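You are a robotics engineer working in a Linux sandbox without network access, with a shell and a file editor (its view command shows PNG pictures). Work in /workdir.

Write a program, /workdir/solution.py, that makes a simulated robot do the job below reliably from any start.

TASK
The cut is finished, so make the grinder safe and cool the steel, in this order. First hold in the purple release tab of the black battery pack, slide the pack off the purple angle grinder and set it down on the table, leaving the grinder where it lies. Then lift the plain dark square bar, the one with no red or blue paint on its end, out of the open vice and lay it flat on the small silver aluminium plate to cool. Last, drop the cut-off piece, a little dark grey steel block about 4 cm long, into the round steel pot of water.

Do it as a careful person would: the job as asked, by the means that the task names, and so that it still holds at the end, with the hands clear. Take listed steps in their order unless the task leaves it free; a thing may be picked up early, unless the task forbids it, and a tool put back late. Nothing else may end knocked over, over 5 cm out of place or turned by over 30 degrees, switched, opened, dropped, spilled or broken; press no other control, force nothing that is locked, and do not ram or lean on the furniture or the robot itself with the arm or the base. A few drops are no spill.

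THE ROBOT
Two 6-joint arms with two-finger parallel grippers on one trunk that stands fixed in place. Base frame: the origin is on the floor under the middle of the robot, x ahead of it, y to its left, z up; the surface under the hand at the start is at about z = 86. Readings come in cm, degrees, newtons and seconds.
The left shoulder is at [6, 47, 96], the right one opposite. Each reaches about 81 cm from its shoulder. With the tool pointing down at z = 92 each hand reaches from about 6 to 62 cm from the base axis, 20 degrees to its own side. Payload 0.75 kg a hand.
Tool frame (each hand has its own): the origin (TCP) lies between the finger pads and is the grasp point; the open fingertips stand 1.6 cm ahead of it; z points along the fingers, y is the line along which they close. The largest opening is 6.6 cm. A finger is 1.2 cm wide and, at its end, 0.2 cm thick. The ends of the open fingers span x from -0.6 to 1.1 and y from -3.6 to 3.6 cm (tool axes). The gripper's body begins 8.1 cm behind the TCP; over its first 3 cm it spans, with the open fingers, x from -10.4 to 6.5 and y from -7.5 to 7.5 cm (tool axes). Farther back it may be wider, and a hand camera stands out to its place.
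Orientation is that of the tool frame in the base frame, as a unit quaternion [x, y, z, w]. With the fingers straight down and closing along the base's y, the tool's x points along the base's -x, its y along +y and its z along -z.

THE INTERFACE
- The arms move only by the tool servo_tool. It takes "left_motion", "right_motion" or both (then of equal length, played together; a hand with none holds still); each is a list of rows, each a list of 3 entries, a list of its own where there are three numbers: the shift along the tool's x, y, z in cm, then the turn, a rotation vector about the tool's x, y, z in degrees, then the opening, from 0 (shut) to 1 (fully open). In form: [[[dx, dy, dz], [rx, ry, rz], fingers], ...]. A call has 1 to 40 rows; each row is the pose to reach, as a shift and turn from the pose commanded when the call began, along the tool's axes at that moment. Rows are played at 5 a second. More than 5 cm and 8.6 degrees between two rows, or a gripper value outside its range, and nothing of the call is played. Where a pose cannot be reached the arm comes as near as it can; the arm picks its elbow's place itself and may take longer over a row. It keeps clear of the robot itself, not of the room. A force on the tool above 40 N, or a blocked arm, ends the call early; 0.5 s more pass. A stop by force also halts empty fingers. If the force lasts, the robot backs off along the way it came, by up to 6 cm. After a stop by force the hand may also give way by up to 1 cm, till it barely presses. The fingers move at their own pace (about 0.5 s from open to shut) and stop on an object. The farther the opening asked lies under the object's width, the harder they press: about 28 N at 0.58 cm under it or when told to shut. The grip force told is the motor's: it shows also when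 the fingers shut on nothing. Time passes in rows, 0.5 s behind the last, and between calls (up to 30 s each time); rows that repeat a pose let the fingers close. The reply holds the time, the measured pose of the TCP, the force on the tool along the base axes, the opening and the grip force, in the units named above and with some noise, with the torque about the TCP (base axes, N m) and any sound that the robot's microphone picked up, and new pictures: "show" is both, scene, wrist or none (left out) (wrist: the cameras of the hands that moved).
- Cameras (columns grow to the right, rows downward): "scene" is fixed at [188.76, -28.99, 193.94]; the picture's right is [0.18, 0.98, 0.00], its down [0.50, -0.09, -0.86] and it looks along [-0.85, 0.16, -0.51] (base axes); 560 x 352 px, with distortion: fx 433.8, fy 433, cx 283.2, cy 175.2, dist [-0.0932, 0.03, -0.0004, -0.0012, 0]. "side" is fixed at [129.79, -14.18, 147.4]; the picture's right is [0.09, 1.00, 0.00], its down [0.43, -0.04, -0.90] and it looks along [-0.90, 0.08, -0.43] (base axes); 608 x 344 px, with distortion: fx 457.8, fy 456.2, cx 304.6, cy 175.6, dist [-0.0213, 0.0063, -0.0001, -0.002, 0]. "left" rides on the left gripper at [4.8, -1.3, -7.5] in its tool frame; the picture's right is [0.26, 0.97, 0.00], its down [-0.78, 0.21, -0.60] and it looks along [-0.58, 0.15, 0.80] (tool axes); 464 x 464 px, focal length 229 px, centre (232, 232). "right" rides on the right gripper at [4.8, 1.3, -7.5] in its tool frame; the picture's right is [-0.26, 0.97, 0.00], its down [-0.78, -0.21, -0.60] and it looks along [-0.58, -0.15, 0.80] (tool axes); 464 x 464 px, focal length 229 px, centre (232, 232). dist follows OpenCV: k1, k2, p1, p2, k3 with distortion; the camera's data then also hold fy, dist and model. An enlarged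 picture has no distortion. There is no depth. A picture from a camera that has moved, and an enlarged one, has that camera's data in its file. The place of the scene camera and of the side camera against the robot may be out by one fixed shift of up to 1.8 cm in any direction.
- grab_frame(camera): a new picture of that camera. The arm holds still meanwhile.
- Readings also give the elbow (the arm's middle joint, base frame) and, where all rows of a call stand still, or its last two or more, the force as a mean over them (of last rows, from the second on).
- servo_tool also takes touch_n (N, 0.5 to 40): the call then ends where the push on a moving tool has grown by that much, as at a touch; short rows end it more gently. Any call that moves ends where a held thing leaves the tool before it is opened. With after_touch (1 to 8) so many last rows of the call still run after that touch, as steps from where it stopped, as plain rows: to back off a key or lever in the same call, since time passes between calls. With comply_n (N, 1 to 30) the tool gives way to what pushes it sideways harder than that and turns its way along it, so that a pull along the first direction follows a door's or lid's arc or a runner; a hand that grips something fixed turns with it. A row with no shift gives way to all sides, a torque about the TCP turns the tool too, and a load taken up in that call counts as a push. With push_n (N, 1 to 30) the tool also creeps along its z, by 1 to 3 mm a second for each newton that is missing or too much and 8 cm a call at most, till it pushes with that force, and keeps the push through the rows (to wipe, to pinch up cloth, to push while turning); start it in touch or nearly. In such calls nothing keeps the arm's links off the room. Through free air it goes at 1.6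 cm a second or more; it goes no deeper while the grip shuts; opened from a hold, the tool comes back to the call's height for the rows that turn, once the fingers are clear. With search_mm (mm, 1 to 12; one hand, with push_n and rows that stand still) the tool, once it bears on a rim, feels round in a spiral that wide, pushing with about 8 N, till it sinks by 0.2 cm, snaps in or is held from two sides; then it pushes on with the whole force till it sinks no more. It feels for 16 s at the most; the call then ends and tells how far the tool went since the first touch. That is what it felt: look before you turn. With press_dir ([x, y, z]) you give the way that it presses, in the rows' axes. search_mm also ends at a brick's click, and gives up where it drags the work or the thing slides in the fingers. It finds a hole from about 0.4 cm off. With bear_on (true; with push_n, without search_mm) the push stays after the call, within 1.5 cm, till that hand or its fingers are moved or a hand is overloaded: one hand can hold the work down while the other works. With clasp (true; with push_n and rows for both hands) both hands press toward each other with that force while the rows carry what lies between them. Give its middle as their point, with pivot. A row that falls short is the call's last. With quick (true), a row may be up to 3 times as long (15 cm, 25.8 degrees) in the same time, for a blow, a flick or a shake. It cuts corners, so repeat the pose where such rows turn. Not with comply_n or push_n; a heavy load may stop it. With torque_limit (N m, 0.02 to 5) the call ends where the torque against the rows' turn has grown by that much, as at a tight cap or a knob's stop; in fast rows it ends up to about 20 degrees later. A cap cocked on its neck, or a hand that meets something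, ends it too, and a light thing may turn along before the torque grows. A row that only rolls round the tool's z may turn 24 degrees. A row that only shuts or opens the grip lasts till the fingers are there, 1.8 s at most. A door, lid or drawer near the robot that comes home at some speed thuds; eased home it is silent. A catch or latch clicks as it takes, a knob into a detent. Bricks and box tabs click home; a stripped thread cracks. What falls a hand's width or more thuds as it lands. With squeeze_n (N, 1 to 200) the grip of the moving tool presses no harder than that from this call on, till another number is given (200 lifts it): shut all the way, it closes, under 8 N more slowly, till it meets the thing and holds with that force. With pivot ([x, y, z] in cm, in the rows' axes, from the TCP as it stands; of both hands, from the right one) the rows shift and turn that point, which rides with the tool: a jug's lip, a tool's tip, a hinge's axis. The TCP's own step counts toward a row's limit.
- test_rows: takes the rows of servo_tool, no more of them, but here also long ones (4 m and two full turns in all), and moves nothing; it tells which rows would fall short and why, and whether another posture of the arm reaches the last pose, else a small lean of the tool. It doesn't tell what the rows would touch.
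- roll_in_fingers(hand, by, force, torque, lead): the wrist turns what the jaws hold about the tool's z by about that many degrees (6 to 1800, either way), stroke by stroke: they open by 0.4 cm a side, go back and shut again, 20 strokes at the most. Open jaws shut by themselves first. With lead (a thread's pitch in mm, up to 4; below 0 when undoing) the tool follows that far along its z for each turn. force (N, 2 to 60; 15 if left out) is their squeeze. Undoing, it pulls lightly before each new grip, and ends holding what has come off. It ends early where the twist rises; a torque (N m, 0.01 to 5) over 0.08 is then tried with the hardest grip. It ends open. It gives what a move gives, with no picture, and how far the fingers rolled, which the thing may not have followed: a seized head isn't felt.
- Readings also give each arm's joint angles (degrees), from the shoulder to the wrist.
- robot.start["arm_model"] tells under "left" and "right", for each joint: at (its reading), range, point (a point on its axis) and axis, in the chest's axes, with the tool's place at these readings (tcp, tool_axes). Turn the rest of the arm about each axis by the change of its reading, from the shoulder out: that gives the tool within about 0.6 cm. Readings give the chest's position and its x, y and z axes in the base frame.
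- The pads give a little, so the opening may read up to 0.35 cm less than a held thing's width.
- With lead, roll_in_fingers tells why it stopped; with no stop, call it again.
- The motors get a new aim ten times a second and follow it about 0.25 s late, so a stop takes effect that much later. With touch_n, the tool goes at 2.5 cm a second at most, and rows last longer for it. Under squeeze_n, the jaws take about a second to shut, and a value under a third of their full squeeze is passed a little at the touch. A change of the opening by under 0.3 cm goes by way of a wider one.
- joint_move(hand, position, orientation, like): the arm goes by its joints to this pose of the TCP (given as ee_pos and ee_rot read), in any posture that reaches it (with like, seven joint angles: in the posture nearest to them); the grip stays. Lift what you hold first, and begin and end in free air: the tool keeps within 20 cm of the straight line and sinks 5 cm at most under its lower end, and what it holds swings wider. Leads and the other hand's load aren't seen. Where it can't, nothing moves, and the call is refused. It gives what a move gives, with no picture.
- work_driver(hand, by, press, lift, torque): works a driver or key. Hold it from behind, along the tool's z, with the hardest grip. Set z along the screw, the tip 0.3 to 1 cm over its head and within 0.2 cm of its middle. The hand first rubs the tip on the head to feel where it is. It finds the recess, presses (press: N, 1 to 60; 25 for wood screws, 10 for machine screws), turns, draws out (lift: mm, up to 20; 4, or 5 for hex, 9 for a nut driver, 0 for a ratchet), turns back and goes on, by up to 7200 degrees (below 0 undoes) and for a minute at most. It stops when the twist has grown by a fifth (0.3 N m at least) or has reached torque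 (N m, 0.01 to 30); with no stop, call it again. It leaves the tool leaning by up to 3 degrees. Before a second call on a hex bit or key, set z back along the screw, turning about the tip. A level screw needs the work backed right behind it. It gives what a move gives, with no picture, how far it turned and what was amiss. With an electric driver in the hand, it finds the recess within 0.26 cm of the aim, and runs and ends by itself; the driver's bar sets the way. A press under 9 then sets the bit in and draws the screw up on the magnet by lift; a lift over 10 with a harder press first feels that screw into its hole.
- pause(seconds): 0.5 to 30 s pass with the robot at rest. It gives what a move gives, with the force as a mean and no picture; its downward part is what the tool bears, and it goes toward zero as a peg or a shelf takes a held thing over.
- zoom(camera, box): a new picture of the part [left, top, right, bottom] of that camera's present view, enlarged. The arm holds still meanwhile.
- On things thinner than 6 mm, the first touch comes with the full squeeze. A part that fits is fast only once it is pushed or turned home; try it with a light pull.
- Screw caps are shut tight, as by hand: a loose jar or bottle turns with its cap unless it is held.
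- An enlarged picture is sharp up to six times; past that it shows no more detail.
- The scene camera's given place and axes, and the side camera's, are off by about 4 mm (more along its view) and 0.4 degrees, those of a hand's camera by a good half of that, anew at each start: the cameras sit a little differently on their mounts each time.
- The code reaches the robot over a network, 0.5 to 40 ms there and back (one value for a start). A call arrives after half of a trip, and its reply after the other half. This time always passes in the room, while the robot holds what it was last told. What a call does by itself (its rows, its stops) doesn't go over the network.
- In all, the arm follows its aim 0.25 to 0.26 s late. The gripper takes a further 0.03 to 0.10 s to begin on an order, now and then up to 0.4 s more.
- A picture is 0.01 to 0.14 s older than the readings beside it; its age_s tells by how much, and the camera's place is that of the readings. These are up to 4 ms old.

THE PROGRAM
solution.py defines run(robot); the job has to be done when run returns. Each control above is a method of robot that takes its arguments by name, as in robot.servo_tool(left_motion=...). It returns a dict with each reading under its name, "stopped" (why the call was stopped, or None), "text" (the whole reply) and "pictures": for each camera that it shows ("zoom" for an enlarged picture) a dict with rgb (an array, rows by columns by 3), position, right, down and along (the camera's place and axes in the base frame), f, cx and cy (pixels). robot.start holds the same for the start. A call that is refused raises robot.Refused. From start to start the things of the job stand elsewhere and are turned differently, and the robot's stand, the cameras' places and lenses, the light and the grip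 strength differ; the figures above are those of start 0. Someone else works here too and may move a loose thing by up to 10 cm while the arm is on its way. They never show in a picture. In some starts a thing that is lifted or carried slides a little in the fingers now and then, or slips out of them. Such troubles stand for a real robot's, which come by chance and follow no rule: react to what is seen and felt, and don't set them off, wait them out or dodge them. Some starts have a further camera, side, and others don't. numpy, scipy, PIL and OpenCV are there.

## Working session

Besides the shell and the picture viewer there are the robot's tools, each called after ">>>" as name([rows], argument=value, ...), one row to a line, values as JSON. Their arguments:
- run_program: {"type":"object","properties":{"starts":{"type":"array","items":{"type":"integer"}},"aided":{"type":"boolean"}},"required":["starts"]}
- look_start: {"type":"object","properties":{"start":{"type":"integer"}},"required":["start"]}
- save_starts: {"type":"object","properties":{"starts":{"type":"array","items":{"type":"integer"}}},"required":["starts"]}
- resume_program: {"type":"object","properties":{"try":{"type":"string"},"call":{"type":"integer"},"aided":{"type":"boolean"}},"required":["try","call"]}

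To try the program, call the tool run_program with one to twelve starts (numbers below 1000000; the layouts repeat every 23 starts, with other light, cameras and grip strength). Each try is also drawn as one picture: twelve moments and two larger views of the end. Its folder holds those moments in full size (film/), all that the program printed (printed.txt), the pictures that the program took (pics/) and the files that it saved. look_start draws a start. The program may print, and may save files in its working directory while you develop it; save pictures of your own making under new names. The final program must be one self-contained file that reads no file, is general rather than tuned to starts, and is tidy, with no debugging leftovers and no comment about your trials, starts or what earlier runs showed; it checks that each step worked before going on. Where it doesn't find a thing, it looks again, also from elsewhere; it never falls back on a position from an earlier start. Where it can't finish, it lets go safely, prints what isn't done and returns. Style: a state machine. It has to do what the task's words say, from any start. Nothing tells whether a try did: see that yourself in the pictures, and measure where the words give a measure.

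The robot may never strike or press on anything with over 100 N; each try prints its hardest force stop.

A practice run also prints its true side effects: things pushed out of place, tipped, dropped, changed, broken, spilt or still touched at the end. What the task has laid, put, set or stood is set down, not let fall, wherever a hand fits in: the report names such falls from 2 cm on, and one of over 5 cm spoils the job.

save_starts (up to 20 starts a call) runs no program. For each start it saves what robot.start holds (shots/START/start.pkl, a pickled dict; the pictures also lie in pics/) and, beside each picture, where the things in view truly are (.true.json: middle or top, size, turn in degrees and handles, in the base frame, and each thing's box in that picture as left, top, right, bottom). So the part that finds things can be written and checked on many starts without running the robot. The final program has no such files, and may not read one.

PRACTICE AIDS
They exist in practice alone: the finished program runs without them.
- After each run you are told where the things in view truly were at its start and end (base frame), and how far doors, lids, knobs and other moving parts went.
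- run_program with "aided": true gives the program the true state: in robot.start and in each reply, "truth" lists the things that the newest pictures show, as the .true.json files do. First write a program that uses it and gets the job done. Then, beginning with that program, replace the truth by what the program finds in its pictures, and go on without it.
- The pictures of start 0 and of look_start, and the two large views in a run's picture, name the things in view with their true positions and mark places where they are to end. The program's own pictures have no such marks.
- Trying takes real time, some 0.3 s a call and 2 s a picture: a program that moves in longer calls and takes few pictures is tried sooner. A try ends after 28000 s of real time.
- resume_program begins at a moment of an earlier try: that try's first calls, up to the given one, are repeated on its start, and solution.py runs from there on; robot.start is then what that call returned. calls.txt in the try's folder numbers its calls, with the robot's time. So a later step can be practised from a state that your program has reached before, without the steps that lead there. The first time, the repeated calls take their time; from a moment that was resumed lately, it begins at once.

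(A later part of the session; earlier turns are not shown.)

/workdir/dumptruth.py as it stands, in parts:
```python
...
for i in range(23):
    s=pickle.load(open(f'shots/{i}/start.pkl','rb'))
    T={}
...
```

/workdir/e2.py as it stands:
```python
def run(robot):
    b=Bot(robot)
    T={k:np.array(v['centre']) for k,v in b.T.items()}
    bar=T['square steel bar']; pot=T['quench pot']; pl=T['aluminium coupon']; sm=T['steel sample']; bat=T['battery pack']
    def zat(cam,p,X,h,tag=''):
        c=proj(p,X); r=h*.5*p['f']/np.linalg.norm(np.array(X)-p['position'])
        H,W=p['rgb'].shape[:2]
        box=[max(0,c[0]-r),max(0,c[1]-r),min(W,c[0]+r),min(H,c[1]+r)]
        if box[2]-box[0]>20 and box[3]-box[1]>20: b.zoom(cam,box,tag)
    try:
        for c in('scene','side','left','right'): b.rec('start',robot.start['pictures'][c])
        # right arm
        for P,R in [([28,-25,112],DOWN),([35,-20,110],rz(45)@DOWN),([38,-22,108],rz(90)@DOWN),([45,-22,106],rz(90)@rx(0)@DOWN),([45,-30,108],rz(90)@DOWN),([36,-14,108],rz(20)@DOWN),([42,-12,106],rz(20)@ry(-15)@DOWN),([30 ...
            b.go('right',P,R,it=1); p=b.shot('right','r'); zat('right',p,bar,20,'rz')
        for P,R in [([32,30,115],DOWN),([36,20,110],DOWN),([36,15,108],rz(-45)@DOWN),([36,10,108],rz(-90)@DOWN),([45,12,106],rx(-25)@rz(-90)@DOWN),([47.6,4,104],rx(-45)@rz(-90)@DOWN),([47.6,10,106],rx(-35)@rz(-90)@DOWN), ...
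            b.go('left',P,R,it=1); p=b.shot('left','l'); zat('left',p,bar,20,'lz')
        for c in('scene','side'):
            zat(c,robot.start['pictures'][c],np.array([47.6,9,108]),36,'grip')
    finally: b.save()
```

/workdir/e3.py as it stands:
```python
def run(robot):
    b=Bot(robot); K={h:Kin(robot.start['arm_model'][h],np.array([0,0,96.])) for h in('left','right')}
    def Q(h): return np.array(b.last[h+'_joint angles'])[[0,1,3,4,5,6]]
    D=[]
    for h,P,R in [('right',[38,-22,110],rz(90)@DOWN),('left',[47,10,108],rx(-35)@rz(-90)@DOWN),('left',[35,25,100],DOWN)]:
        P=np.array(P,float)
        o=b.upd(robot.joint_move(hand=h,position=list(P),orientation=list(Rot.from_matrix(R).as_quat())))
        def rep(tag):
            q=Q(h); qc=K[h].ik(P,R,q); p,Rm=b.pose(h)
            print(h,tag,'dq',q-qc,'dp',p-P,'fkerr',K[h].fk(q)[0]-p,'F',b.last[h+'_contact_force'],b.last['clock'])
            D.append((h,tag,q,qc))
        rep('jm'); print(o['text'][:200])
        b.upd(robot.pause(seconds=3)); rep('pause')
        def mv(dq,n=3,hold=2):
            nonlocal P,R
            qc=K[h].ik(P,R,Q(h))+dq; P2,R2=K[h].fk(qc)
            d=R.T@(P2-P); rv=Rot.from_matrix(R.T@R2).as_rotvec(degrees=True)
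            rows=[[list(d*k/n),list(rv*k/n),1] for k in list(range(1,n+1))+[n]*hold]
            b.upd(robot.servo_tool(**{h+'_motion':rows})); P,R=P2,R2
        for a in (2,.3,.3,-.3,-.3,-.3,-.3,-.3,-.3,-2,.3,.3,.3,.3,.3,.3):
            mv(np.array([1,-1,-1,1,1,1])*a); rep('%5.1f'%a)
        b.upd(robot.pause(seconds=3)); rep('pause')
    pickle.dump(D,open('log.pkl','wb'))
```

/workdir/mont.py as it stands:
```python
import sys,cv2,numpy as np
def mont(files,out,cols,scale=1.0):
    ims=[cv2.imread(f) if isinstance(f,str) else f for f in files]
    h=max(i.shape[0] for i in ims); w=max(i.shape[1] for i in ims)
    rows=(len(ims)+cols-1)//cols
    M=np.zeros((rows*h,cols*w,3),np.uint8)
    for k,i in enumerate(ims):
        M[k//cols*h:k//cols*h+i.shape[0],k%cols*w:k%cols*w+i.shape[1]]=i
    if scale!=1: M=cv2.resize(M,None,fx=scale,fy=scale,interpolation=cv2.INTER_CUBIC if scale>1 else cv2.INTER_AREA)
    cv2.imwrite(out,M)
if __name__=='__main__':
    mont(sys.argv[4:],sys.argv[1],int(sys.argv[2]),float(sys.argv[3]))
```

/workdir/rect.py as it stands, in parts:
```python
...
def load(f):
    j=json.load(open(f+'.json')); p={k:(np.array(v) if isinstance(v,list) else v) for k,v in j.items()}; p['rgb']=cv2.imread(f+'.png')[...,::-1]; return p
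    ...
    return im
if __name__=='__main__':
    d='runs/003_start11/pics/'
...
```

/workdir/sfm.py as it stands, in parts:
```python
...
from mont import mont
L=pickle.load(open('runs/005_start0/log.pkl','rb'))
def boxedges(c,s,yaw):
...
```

```bash
mkdir -p /workdir/src; cd /workdir; cat > src/a_geom.py <<'E'
import time
from collections import namedtuple

import cv2
import numpy as np
from scipy.spatial.transform import Rotation

# ---------------------------------------------------------------- geometry (cm, degrees)

X, Y, Z = np.eye(3)
DOWN = np.diag([-1.0, 1.0, -1.0])


def vec(*a):
    return np.array(a, float)


def unit(v):
    return v / (np.linalg.norm(v, axis=-1, keepdims=True) + 1e-12)


def rot(rotvec):
    return Rotation.from_rotvec(rotvec, degrees=True).as_matrix()


def rotvec(R):
    return Rotation.from_matrix(R).as_rotvec(degrees=True)


def wrap(angle, period=360.0):
    return (angle + period / 2) % period - period / 2


class Pose:
    """A rigid frame: `pose(points)` maps into the parent, `a @ b` chains, `~a` inverts."""

    def __init__(self, p=(0, 0, 0), R=None):
        self.p = np.array(p, float)
        self.R = np.eye(3) if R is None else np.array(R, float)

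    def __call__(self, points):
        return np.asarray(points, float) @ self.R.T + self.p

    def __matmul__(self, other):
        return Pose(self(other.p), self.R @ other.R)

    def __invert__(self):
        return Pose(-self.R.T @ self.p, self.R.T)

    def moved(self, shift=(0, 0, 0), turn=(0, 0, 0)):
        """Shifted, and turned about its own origin, along the parent's axes."""
        return Pose(self.p + shift, rot(turn) @ self.R)

    @property
    def yaw(self):
        return np.degrees(np.arctan2(self.R[1, 0], self.R[0, 0]))


def placed(x, y, z, yaw):
    return Pose((x, y, z), rot(yaw * Z))


# ---------------------------------------------------------------- shapes

class Box:
    """A box with edges rounded by r. `weight` says how well its edges show (0: it only hides)."""

    def __init__(self, x, y, z, r=0.0, weight=1.0):
        self.lo, self.hi = np.array([x, y, z], float).T
        self.r, self.weight = r, weight

    def edges(self, eye, spacing):
        lo, hi = self.lo + self.r, self.hi - self.r
        for k in range(3):
            i, j = (k + 1) % 3, (k + 2) % 3
            for si, sj in ((-1, -1), (-1, 1), (1, -1), (1, 1)):
                a, b = si * np.eye(3)[i], sj * np.eye(3)[j]
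                middle = np.where(a + b > 0, hi, lo)
                middle[k] = (lo[k] + hi[k]) / 2
                to_eye = eye - middle
                facing = vec(to_eye @ a, to_eye @ b) - self.r
                if facing.max() <= 0:
                    continue
                length = hi[k] - lo[k]
                n = int(np.clip(round(length / (spacing * np.linalg.norm(to_eye))), 1, 40))
                tangent = np.eye(3)[k]
                if facing.min() > 0:
                    out, weight = unit(a + b), self.weight * (0.7 if self.r < 0.1 else 0.3)
                else:
                    out, weight = unit(np.cross(tangent, to_eye)), self.weight
                    out = out * np.sign(out @ (a + b))
                s = ((np.arange(n) + 0.5) / n - 0.5) * length
                yield middle + self.r * out + s[:, None] * tangent, np.tile(tangent, (n, 1)), length / n, weight

    def hides(self, eye, points):
        margin = 0.3 * self.r + 0.02
        ray = points - eye
        ray = np.where(np.abs(ray) < 1e-9, 1e-9, ray)
        a, b = (self.lo + margin - eye) / ray, (self.hi - margin - eye) / ray
        near, far = np.minimum(a, b).max(1), np.maximum(a, b).min(1)
        return (near < far) & (near < 1) & (far > 0)

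    def distance(self, points):
        q = np.maximum(self.lo - points, points - self.hi)
        return np.linalg.norm(np.maximum(q, 0), axis=-1) + np.minimum(q.max(-1), 0)


class Cylinder:
    """A cylinder along one of the frame's axes; `rings` are the ends whose outline shows."""

    def __init__(self, axis, centre, span, radius, weight=1.0, rings=(0, 1), sides=True):
        self.k, self.span, self.radius = axis, span, radius
        self.weight, self.rings, self.sides = weight, rings, sides
        self.axis = np.eye(3)[axis]
        self.centre = np.insert(vec(*centre), axis, 0.0)

    def edges(self, eye, spacing):
        u, v = np.eye(3)[(self.k + 1) % 3], np.eye(3)[(self.k + 2) % 3]
        to_eye = eye - self.centre
        step = spacing * np.linalg.norm(to_eye - np.mean(self.span) * self.axis)
        n = int(np.clip(2 * np.pi * self.radius / step, 8, 60))
        angle = 2 * np.pi * np.arange(n)[:, None] / n
        radial = np.cos(angle) * u + np.sin(angle) * v
        for end in self.rings:
            points = self.centre + self.span[end] * self.axis + self.radius * radial
            shows = (((eye - points) * radial).sum(1) > 0) | ((eye[self.k] - self.span[end]) * (end - 0.5) > 0)
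            yield points[shows], np.cross(self.axis, radial)[shows], min(2 * np.pi / n, 0.3) * self.radius, self.weight
        across = to_eye - (to_eye @ self.axis) * self.axis
        cos = self.radius / np.linalg.norm(across)
        if self.sides and cos < 1:
            length = self.span[1] - self.span[0]
            n = int(np.clip(round(length / step), 1, 40))
            s = self.span[0] + (np.arange(n)[:, None] + 0.5) / n * length
            for side in (-1, 1):
                out = cos * unit(across) + side * np.sqrt(1 - cos ** 2) * np.cross(self.axis, unit(across))
                yield self.centre + self.radius * out + s * self.axis, np.tile(self.axis, (n, 1)), length / n, self.weight

    def hides(self, eye, points):
        ray, start = points - eye, eye - self.centre
        along = np.where(np.abs(ray[:, self.k]) < 1e-9, 1e-9, ray[:, self.k])
        a, b = (self.span[0] + 0.02 - eye[self.k]) / along, (self.span[1] - 0.02 - eye[self.k]) / along
        ray, start = ray * (1 - self.axis), start * (1 - self.axis)
        qa, qb = (ray ** 2).sum(1) + 1e-12, ray @ start
        root = qb ** 2 - qa * (start @ start - (self.radius - 0.03) ** 2)
        half = np.sqrt(np.maximum(root, 0))
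        near = np.maximum(np.minimum(a, b), (-qb - half) / qa)
        far = np.minimum(np.maximum(a, b), (-qb + half) / qa)
        return (root > 0) & (near < far) & (near < 1) & (far > 0)

    def distance(self, points):
        along = points[..., self.k]
        q = np.stack([np.linalg.norm((points - self.centre) * (1 - self.axis), axis=-1) - self.radius,
                      np.maximum(self.span[0] - along, along - self.span[1])], -1)
        return np.linalg.norm(np.maximum(q, 0), axis=-1) + np.minimum(q.max(-1), 0)


E
cat > dev.py <<'E'
exec(open('/workdir/src/a_geom.py').read())
import pickle,json,glob,sys
from mont import mont
np.set_printoptions(precision=2,suppress=True,linewidth=200)
class DView:
    def __init__(s,pic):
        s.rgb=pic['rgb']; s.f=pic['f']; s.c=vec(pic['cx'],pic['cy'])-.5
        s.pose=Pose(pic['position'],Rotation.from_matrix(np.array([pic['right'],pic['down'],pic['along']]).T).as_matrix())
        l=np.log(s.rgb.astype('f4')+25); M=np.array([[.3,.5,.2],[1,-1,0],[-.5,-.5,1]],'f4')
        s.feat=cv2.GaussianBlur(l@M.T,(0,0),.7); s.mask=np.ones(s.rgb.shape[:2],bool)
    def proj(s,P,pose):
        q=(P-pose.p)@pose.R; return s.f*q[...,:2]/np.maximum(q[...,2:],1e-3)+s.c
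def samples(view,cam,objs,px=8):
    out=[]
    for oi,(parts,pose) in enumerate(objs):
        eye=(~pose)(cam.p)
        for pi,part in enumerate(parts):
            if part.weight<=0: continue
            for P,T,ln,w in part.edges(eye,px/view.f):
                n=len(P); out.append(np.c_[pose(P),T@pose.R.T,np.full(n,ln),np.full(n,w),np.full(n,oi),np.full(n,pi),P])
    S=np.vstack(out); uv=view.proj(S[:,:3],cam); H,W=view.mask.shape
    ok=(uv[:,0]>3)&(uv[:,1]>3)&(uv[:,0]<W-4)&(uv[:,1]<H-4)&((S[:,:3]-cam.p)@cam.R[:,2]>1)
    S=S[ok]; uv=uv[ok]; ok=view.mask[uv[:,1].astype(int),uv[:,0].astype(int)]
    for oi,(parts,pose) in enumerate(objs):
        eye=(~pose)(cam.p); P=(~pose)(S[:,:3])
        for pi,part in enumerate(parts):
            ok&=~(part.hides(eye,P)&~((S[:,8]==oi)&(S[:,9]==pi)))
    return S[ok]
def match(view,cam,S,sig):
    uv=view.proj(S[:,:3],cam); t=view.proj(S[:,:3]+S[:,3:6]*S[:,6:7]*.5,cam)-uv; n=unit(t)@np.array([[0,1.],[-1,0]])
    R=int(2.5*sig+1); o=np.arange(-R-1,R+1.01,.5)
    pts=(uv[:,None,None]+o[None,:,None,None]*n[:,None,None]+np.linspace(-.8,.8,5)[None,None,:,None]*t[:,None,None]).astype('f4').reshape(len(uv),-1,2)
    val=cv2.remap(view.feat,pts,None,cv2.INTER_LINEAR,borderMode=cv2.BORDER_REPLICATE).reshape(len(uv),len(o),5,3).mean(2)
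    g=np.linalg.norm(val[:,2:]-val[:,:-2],axis=-1); o=o[1:-1]
    a,b,c=g[:,:-2],g[:,1:-1],g[:,2:]; pk=(b>=a)&(b>c); oo=o[1:-1]+.5*np.clip(.5*(a-c)/(a-2*b+c-1e-9),-.5,.5)
    w=pk*b**2/(b**2+.025**2)*np.exp(-.5*(oo/sig)**2)*(1+np.minimum(b,.2)*5)
    tot=w.sum(1); return uv,n,(w*oo).sum(1)/(tot+1e-9),tot/(tot+.3)
def draw(view,cam,S,scale=1,col=(0,255,255)):
    im=cv2.resize(np.ascontiguousarray(view.rgb[...,::-1]),None,fx=scale,fy=scale,interpolation=cv2.INTER_CUBIC); im=(255*(im/255.)**.75).astype('u1')
    for u in (view.proj(S[:,:3],cam)+.5)*scale-.5: cv2.circle(im,tuple(np.int32(u*16)),12,col,-1,cv2.LINE_AA,4)
    return im
E
cat > model0.py <<'E'
VICE=[Box((-5.1,14.4),(-7.5,7.5),(0,1.2),.4),Box((-4.6,-.8),(-5,5),(1.2,9.5),.4),Box((-1.4,-.6),(-5,5),(8.5,9.52)),Box((-.8,1.6),(-5,5),(1.2,8.5)),
 Box((2.4,4.9),(-5,5),(8.5,9.52)),Box((4.9,8.1),(-5,5),(3.3,9.5),.4),Box((1.4,13.9),(-4.2,4.2),(1.2,3.3)),Box((11.6,13.4),(-2,2),(3.2,7.5),.4)]+[Cylinder(2,(x,y),(1.2,1.4),1.05,rings=(1,),sides=False) for x in(-2.6,11.4) for y in(-6.2,6.2)]+[Cylinder(0,(0,5.6),(8.1,19.2),.8,.3,()),Cylinder(0,(0,5.6),(19.2,21.6),1.3,.5)]
BAR=[Box((-11,11),(-.6,.6),(-.6,.6))]
PLATE=[Box((-7.5,7.5),(-5,5),(-.2,.2))]
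PIECE=[Box((-2,2),(-.6,.6),(-.6,.6))]
POT=[Cylinder(2,(0,0),(0,12.9),5.9,.5,(0,)),Cylinder(2,(0,0),(12.9,13),6.35,1,(1,),False),Cylinder(2,(0,0),(12.9,13.01),5.7,1,(1,),False)]
PACK=[Box((-2.6,1.9),(-3.6,3.6),(-5.25,5.25),.5),Box((1.9,2.6),(-3,3),(-4.8,4.8),.2),Box((-3.25,-2.6),(-1.4,1.4),(4.0,4.9))]+[Box((-1.15,-.65),(y-.4,y+.4),(5.2,5.3)) for y in(-1.1,0,1.1)]
GRINDER=[Box((2.7,4.7),(-3.6,3.6),(-6.1,2.2),.5),Cylinder(0,(0,-2.4),(5.7,13),2.35,1,()),Cylinder(0,(0,-2.4),(15,23),2.8,1,()),Cylinder(2,(27.1,0),(2.1,2.3),6.25,1,(1,),False),Cylinder(2,(27.1,0),(2.1,2.31),3.9,1,(1,),False)]
def world(T):
    c=lambda n:np.array(T[n]['centre'])
    g=lambda n:placed(*c(n),T[n]['yaw'])
    b=c('square steel bar'); p=c('quench pot'); bt=c('battery pack')+[0,0,.05]
    return [(VICE,placed(b[0],b[1]-2.5,86,0)),(BAR,g('square steel bar')),(PLATE,g('aluminium coupon')),(PIECE,g('steel sample')),(POT,placed(p[0],p[1],86,0)),(PACK,placed(*bt,0)),(GRINDER,placed(*bt,0))]
def truth(i):
    T={}
    for f in glob.glob(f'/workdir/shots/{i%23}/pics/*.true.json'):
        for t in json.load(open(f))['things']: T[t['name']]=t
    return T
E
cat > fingers.py <<'E'
from dev import *
out=[]
for h in('left','right'):
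    A=np.array([pickle.load(open(f'shots/{i}/start.pkl','rb'))['pictures'][h]['rgb'] for i in range(23)]).mean(3)
    m=np.percentile(A,85,axis=0); im=cv2.cvtColor(np.uint8(np.clip(m*1.5,0,255)),cv2.COLOR_GRAY2BGR)
    for x in range(0,464,50):
        cv2.putText(im,str(x),(x,10),0,.3,(0,255,255)); cv2.putText(im,str(x),(0,x),0,.3,(0,255,255))
        for y in range(0,464,50): cv2.circle(im,(x,y),1,(0,0,255),-1)
    out.append(im)
mont(out,'v/a.png',2,1.3)
E
python3 fingers.py
```

```text
(no output)
```

View /workdir/v/a.png

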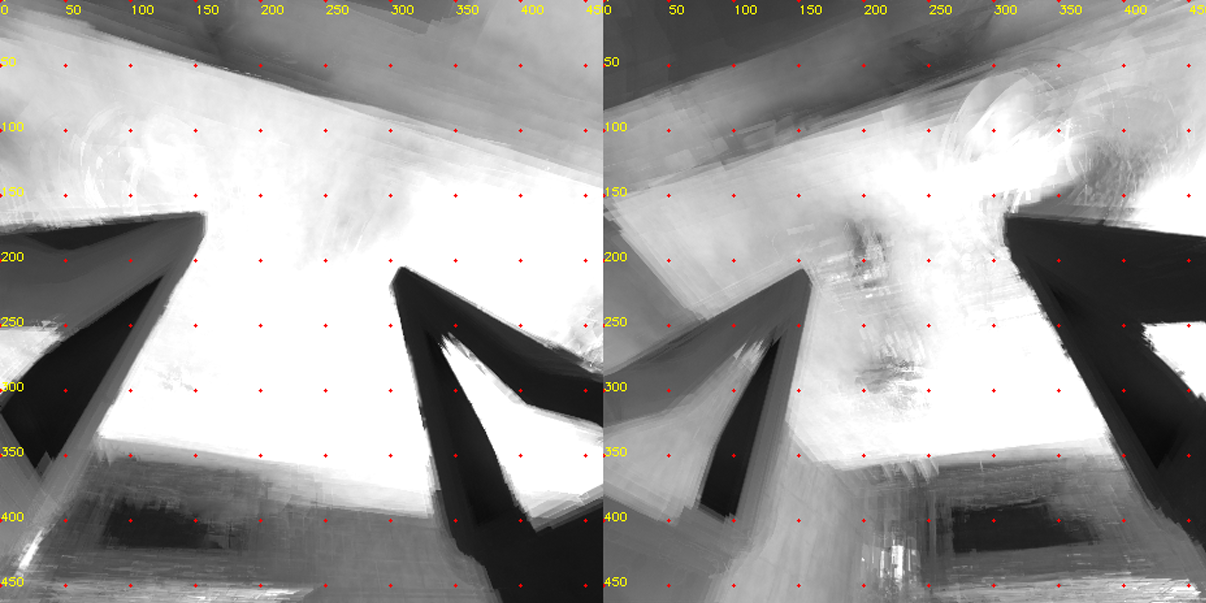

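```bash
cd /workdir; cat > fitdev.py <<'E'
from dev import *
exec(open('model0.py').read())
FING=[np.array([(0,166),(163,152),(165,184),(42,427),(0,448)],float),np.array([(305,194),(464,275),(464,464),(362,464),(332,432),(292,220)],float)]
def mkview(pic,hand):
    v=DView(pic)
    if hand:
        m=np.ones(v.mask.shape,'u1')
        for poly in FING:
            p=poly-232
            if hand=='right': p=p*[-1,1]
            cv2.fillPoly(m,[np.int32(p/228.6*v.f+v.c)],0)
        v.mask=m>0
    return v
def field(v,sig):
    gx=cv2.Sobel(v.feat,cv2.CV_32F,1,0)/8; gy=cv2.Sobel(v.feat,cv2.CV_32F,0,1)/8
    a=(gx*gx-gy*gy).sum(2); b=2*(gx*gy).sum(2); m=np.sqrt(np.hypot(a,b)); th=.5*np.arctan2(b,a)
    yy,xx=np.mgrid[:m.shape[0],:m.shape[1]].astype('f4'); c,s=np.cos(th),np.sin(th)
    pk=(m>=cv2.remap(m,xx+c,yy+s,cv2.INTER_LINEAR))&(m>=cv2.remap(m,xx-c,yy-s,cv2.INTER_LINEAR))
    V=np.dstack([a,b])*(pk*v.mask/(m*m+.03**2))[...,None]
    V=cv2.GaussianBlur(V.astype('f4'),(0,0),sig)*sig*2.5
    return V/np.maximum(1,np.linalg.norm(V,axis=2,keepdims=True))
def search(v,cam,objs,sd=(.4,3.),rng=np.random.default_rng(0)):
    S=samples(v,cam,objs,12); H=rng.normal(size=(8000,6))*np.repeat(sd,3)
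    uv=v.proj(S[:,:3],cam); t=unit(v.proj(S[:,:3]+S[:,3:6]*.1,cam)-uv); d=np.c_[t[:,1]**2-t[:,0]**2,-2*t[:,0]*t[:,1]]*S[:,7:8]
    for sig,k in((5,.3),(3,.15),(2,.07),(1.3,0)):
        V=field(v,sig); R=rot(H[:,3:])@cam.R
        q=np.einsum('hnk,hkj->hnj',S[None,:,:3]-cam.p-H[:,None,:3],R); u=(v.f*q[...,:2]/q[...,2:]+v.c).astype('f4')
        sc=(cv2.remap(V,u,None,cv2.INTER_LINEAR)*d).sum(2).sum(1)/S[:,7].sum()
        best=H[np.argsort(-sc)[:60]]
        if k: H=np.vstack([best,np.repeat(best,50,0)+rng.normal(size=(3000,6))*np.repeat(sd,3)*k])
    return cam.moved(best[0,:3],best[0,3:]),sc.max()
def jac(v,cam,P,n):
    u0=v.proj(P,cam); return np.stack([((v.proj(P,cam.moved(e[:3],e[3:]))-u0)*n).sum(1)/1e-3 for e in np.eye(6)*1e-3],1)
def refine(v,cam,objs,sigs=(3,2,1.5,1,1,.8)):
    for sig in sigs:
        S=samples(v,cam,objs); uv,n,o,w=match(v,cam,S,sig); w=w*S[:,7]; J=jac(v,cam,S[:,:3],n)
        d=np.linalg.solve(J.T@(J*w[:,None])+np.eye(6)*3,J.T@(w*o)); cam=cam.moved(d[:3],d[3:])
    return cam,w.sum()/S[:,7].sum()
if __name__=='__main__':
    out=[]
    for run,st in(('005_start0',0),('004_start0',0)):
        L=pickle.load(open(f'runs/{run}/log.pkl','rb')); objs=world(truth(st))
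        for i,e in enumerate(L):
            if e['tag'] in('l','r',''):
                h='left' if e['tag']=='l' else 'right'; v=mkview(e['pic'],h)
                cam,sc=search(v,v.pose,objs); cam,q=refine(v,cam,objs)
                tool=Pose(e['read'][h+'_ee_pos'],Rotation.from_quat(e['read'][h+'_ee_rot']).as_matrix())
                true=cam@(~v.pose)@tool
                print(i,h,'%.2f %.2f'%(sc,q),'dTCP',true.p-tool.p,'rot base',rotvec(true.R@tool.R.T),'rot tool',rotvec(tool.R.T@true.R),e['read'][h+'_joint angles'])
                out.append((run,i,h,v,cam))
            elif e['tag'] in('lz','rz'):
                h='left' if e['tag']=='lz' else 'right'; v=mkview(e['pic'],h); c=out[-1][4]@(~out[-1][3].pose)@v.pose
                out.append((run,i,h+'z',v,c))
    pickle.dump(out,open('fit0.pkl','wb'))
E
time python3 fitdev.py
```

```text
4 right 0.58 0.74 dTCP [ 0.37  0.55 -0.11] rot base [-1.07 -1.42  2.53] rot tool [ 1.1  -1.45 -2.51] [45.3, -7.2, 0.0, 87.5, 0.0, 100.6, 45.1]
6 right 0.62 0.72 dTCP [ 0.09  1.01 -0.18] rot base [-1.94 -1.63  2.32] rot tool [ 2.48  0.22 -2.37] [42.7, 6.3, 0.0, 73.2, 0.1, 99.5, -2.2]
8 right 0.65 0.74 dTCP [-0.2   0.77  0.17] rot base [-1.96 -1.33  2.6 ] rot tool [ 1.33  1.94 -2.61] [37.9, 9.7, 0.0, 73.0, 0.0, 97.1, -51.9]
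10 right 0.65 0.75 dTCP [-0.21  0.61 -0.2 ] rot base [-1.55 -1.38  2.62] rot tool [ 1.39  1.57 -2.6 ] [32.6, 22.1, 0.0, 60.3, 0.1, 98.1, -57.3]
12 right 0.57 0.73 dTCP [-0.24  0.56 -0.18] rot base [-1.66 -1.53  2.81] rot tool [ 1.54  1.71 -2.78] [23.6, 15.7, 0.0, 67.4, 0.1, 97.9, -66.5]
14 right 0.61 0.76 dTCP [ 0.26  0.85 -0.37] rot base [-1.57 -1.72  2.41] rot tool [ 2.03 -1.08 -2.44] [48.3, 16.2, 0.0, 62.5, -0.5, 100.6, 28.0]
16 right 0.65 0.77 dTCP [ 0.12  0.78 -0.02] rot base [-1.93 -2.01  2.58] rot tool [ 1.73 -1.21 -3.16] [46.8, 19.6, 0.0, 64.1, -6.6, 82.6, 26.8]
18 right 0.42 0.74 dTCP [ 0.15  0.18 -0.35] rot base [-1.58 -0.64  2.15] rot tool [ 1.62 -0.64 -2.12] [0.1, -19.3, 0.0, 94.0, 0.0, 106.3, 0.3]
19 left 0.76 0.80 dTCP [-0.34 -0.19 -0.2 ] rot base [ 3.3  -3.84 -5.86] rot tool [-3.34 -3.9   5.8 ] [33.4, -7.0, 0.0, 81.0, -0.1, 106.7, 33.3]
20 left 0.67 0.78 dTCP [ 0.41 -0.66 -0.21] rot base [ 3.42 -2.83 -6.62] rot tool [-3.4  -2.86  6.62] [42.3, 9.6, 0.0, 69.9, -0.4, 100.6, 42.0]
21 left 0.57 0.73 dTCP [ 0.18 -0.45 -0.32] rot base [ 2.41 -3.3  -6.79] rot tool [-4.01 -0.7   6.8 ] [46.7, 16.7, 0.0, 63.6, -0.3, 99.6, 1.9]
23 left 0.48 0.69 dTCP [ 0.36 -0.63 -0.2 ] rot base [ 2.25 -2.46 -6.64] rot tool [-2.48  2.25  6.63] [51.0, 27.0, 0.0, 47.7, -0.1, 105.3, -39.2]
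25 left 0.50 0.72 dTCP [ 0.01 -0.44 -0.78] rot base [ 2.82 -4.89 -6.9 ] rot tool [-1.66  2.99  8.23] [34.4, 25.2, 0.0, 60.2, 20.6, 82.1, -56.3]
27 left 0.47 0.65 dTCP [-0.35 -0.77 -0.92] rot base [ 3.15 -6.47 -5.67] rot tool [-0.4   3.    8.65] [34.6, 29.1, 0.0, 60.6, 39.7, 65.3, -64.6]
29 left 0.48 0.70 dTCP [-0.2  -0.61 -1.  ] rot base [ 2.8  -5.61 -6.48] rot tool [-1.03  3.06  8.42] [31.7, 29.2, 0.0, 59.3, 30.8, 75.7, -61.5]
31 left 0.52 0.76 dTCP [ 0.72 -0.83 -0.34] rot base [ 3.49 -1.89 -6.48] rot tool [-3.27 -1.75  6.63] [41.8, 25.7, 0.0, 46.1, -0.6, 106.0, 41.5]
33 left 0.72 0.78 dTCP [ 0.38 -0.63 -0.53] rot base [ 3.52 -2.62 -6.53] rot tool [ 1.95 -3.94  6.53] [41.7, 28.2, 0.0, 45.2, 0.1, 106.5, 121.6]
34 left 0.43 0.66 dTCP [-0.14 -0.51 -1.04] rot base [ 3.35 -5.98 -5.98] rot tool [ 1.66 -3.39  8.27] [31.5, 28.4, 0.0, 57.9, 29.6, 76.5, 119.4]
36 left 0.36 0.60 dTCP [-0.02 -0.59 -0.95] rot base [ 2.68 -4.8  -6.27] rot tool [-0.37 -2.6   7.91] [36.8, 33.7, 0.0, 55.3, 33.6, 67.7, 120.2]
0 right 0.67 0.75 dTCP [0.35 0.74 0.21] rot base [-2.12 -0.96  2.21] rot tool [ 2.14 -0.95 -2.19] [26.9, 5.7, 0.0, 61.3, 0.4, 113.5, 26.9]
1 right 0.65 0.75 dTCP [-0.06  0.6   0.23] rot base [-2.06 -0.89  2.78] rot tool [ 0.88  2.05 -2.8 ] [27.2, 0.4, 0.0, 83.0, 0.2, 96.2, -62.8]
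2 right 0.64 0.73 dTCP [-0.1   0.44  0.16] rot base [-1.77 -0.63  2.97] rot tool [ 0.64  1.76 -2.97] [27.2, 0.2, 0.0, 92.9, -0.3, 86.8, -62.8]
3 right 0.62 0.71 dTCP [-0.14  0.37  0.1 ] rot base [-1.65 -0.57  3.12] rot tool [ 0.55  1.62 -3.14] [27.3, 0.4, 0.0, 97.8, 0.0, 81.2, -62.7]
4 right 0.59 0.69 dTCP [0.34 0.46 0.13] rot base [-1.89 -0.97  2.73] rot tool [ 1.89 -0.97 -2.73] [27.2, 0.7, 0.0, 82.7, 0.0, 96.6, 27.2]
5 right 0.60 0.74 dTCP [0.22 0.02 0.23] rot base [-1.77 -1.    1.78] rot tool [-1.   -1.77 -1.78] [27.2, 0.9, 0.0, 82.5, 0.0, 96.7, 117.3]
6 right 0.61 0.72 dTCP [ 0.17 -0.08  0.08] rot base [-1.64 -1.05  1.52] rot tool [-1.05 -1.64 -1.51] [27.2, 0.8, 0.0, 92.8, 0.1, 86.8, 117.3]
7 right 0.60 0.69 dTCP [ 0.14 -0.11  0.02] rot base [-1.55 -1.12  1.54] rot tool [-1.12 -1.55 -1.53] [27.1, 0.8, 0.0, 98.2, 0.2, 81.0, 117.2]
8 right 0.62 0.73 dTCP [0.2  0.02 0.21] rot base [-1.75 -0.97  1.64] rot tool [-0.97 -1.76 -1.63] [27.1, 0.7, 0.0, 83.5, 0.2, 96.2, 117.3]
real	0m35.483s
user	0m27.677s
sys	0m8.923s
```

```bash
cd /workdir; cat > fitdims.py <<'E'
from fitdev import *
import copy
F=pickle.load(open('fit0.pkl','rb'))
objs=world(truth(0))
views=[]; grp=[]; g=-1; cams=[]
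for run,i,h,v,cam in F:
    if not h.endswith('z'): g+=1; cams.append(cam)
    views.append((v,g))
# parameters: faces of boxes / centre+span+radius of cylinders
idx={}; n=6*len(cams); 
for oi,(parts,_) in enumerate(objs):
    for pi,p in enumerate(parts):
        if oi in(1,2,3): continue
        idx[oi,pi]=n; n+=6
tot=np.zeros(n)
for it,sig in enumerate((2.5,2,2,1.5,1.5,1.5,1,1,1,1,1,1)):
    A=np.zeros((n,n)); B=np.zeros(n); sw=0;s2=0
    for v,g in views:
        cam=cams[g]
        try: S=samples(v,cam,objs)
        except Exception: continue
        if len(S)<5: continue
        k=(v.f/229)**.5
        uv,nr,o,w=match(v,cam,S,sig*k); w=w*S[:,7]/k; J=np.zeros((len(S),n)); J[:,6*g:6*g+6]=Jc=jac(v,cam,S[:,:3],nr)
        for r,s in enumerate(S):
            key=int(s[8]),int(s[9])
            if key not in idx: continue
            p=objs[key[0]][0][key[1]]; G=-Jc[r,:3]@objs[key[0]][1].R; P=s[10:13]; b=idx[key]
            if isinstance(p,Box):
                u=np.clip((P-p.lo)/(p.hi-p.lo),0,1).round(); J[r,b:b+3]=G*(1-u); J[r,b+3:b+6]=G*u
            else:
                J[r,b:b+3]=G; J[r,b+3]=G@unit((P-p.centre)*(1-p.axis))
        A+=J.T@(J*w[:,None]); B+=J.T@(w*o); sw+=w.sum(); s2+=(w*o*o).sum()
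    pr=np.r_[np.zeros(6*len(cams)),np.full(n-6*len(cams),8.)]
    d=np.linalg.solve(A+np.diag(pr)+np.eye(n)*2,B-pr*tot); d*=1.4; tot+=d
    for g in range(len(cams)): cams[g]=cams[g].moved(d[6*g:6*g+3],d[6*g+3:6*g+6])
    for (oi,pi),b in idx.items():
        p=objs[oi][0][pi]
        if isinstance(p,Box): p.lo+=d[b:b+3]; p.hi+=d[b+3:b+6]
        else: p.centre+=d[b:b+3]*(1-p.axis); p.span=tuple(np.array(p.span)+d[b+p.k]); p.radius+=d[b+3]
    print(it,sw,np.sqrt(s2/sw))
for (oi,pi),b in idx.items():
    p=objs[oi][0][pi]
    print(oi,pi,*((np.c_[p.lo,p.hi].ravel(),) if isinstance(p,Box) else (p.centre,np.array(p.span),round(p.radius,2))))
pickle.dump((cams,),open('fit1.pkl','wb'))
ims=[]
for (run,i,h,v,cam),(v,g) in zip(F,views):
    if (run,i) in(('005_start0',27),('005_start0',6),('004_start0',7),('004_start0',3)): ims.append(draw(v,cams[g],samples(v,cams[g],objs,5),1.7))
mont(ims,'v/a.png',2)
E
sed -i "s/^from dev import \*/from dev import */" fitdev.py; time python3 fitdims.py
```

```text
0 11092.233098157902 1.140995201754686
1 10114.919493727775 0.7469716599516885
2 10414.097479970955 0.6970643615525205
3 9751.44714438158 0.5803262127134055
4 10126.87569750081 0.5636529172019209
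5 9780.349254735698 0.5488275174448054
6 9746.300187551244 0.4916989289941294
7 9740.798532955781 0.4663780985703197
8 9483.09503509288 0.4608192948443629
9 9891.43752813958 0.4545933639197297
10 9890.929174120603 0.4485202684309704
11 9595.821566854987 0.450440078383309
0 0 [-5.06 14.48 -7.49  7.53  0.16  1.19]
0 1 [-4.57 -0.59 -4.99  4.94  1.4   9.24]
0 2 [-1.4  -0.6  -5.    4.95  8.52  9.46]
0 3 [-0.61  1.8  -5.    4.98  1.45  8.47]
0 4 [ 2.43  5.03 -5.    4.97  8.58  9.48]
0 5 [ 4.96  8.42 -5.    4.96  3.11  9.4 ]
0 6 [ 1.4  14.38 -3.99  3.92  1.41  3.01]
0 7 [12.36 12.55 -2.42  2.29  3.01  7.38]
0 8 [-2.6  -6.19  0.  ] [1.34 1.54] 1.05
0 9 [-2.59  6.2   0.  ] [1.45 1.65] 1.09
0 10 [11.42 -6.25  0.  ] [1.69 1.89] 1.0
0 11 [11.31  6.36  0.  ] [1.71 1.91] 1.04
0 12 [ 0.   -0.07  5.57] [ 8.1 19.2] 0.86
0 13 [ 0.   -0.    5.65] [19.23 21.63] 1.2
4 0 [-0.01  0.    0.  ] [ 0.26 13.16] 6.2
4 1 [ 0.03 -0.04  0.  ] [12.71 12.81] 6.45
4 2 [0. 0. 0.] [12.9  13.01] 5.7
5 0 [-2.47  2.   -3.55  3.5  -5.41  5.12]
5 1 [ 1.92  2.6  -3.04  2.95 -5.35  4.5 ]
5 2 [-3.17 -2.49 -1.51  1.43  4.78  4.79]
5 3 [-1.01 -0.48 -1.66 -0.84  5.25  5.28]
5 4 [-1.   -0.47 -0.46  0.36  5.21  5.27]
5 5 [-0.99 -0.49  0.76  1.51  5.33  5.3 ]
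6 0 [ 2.95  5.01 -3.69  3.63 -6.13  2.27]
6 1 [ 0.   -0.03 -2.63] [ 5.7 13. ] 2.7
6 2 [ 0.   -0.03 -2.62] [15. 23.] 3.1
6 3 [27.14  0.11  0.  ] [2.24 2.44] 6.1
6 4 [27.1 -0.   0. ] [2.1  2.31] 3.9
real	0m23.788s
user	0m45.932s
sys	0m0.359s
```

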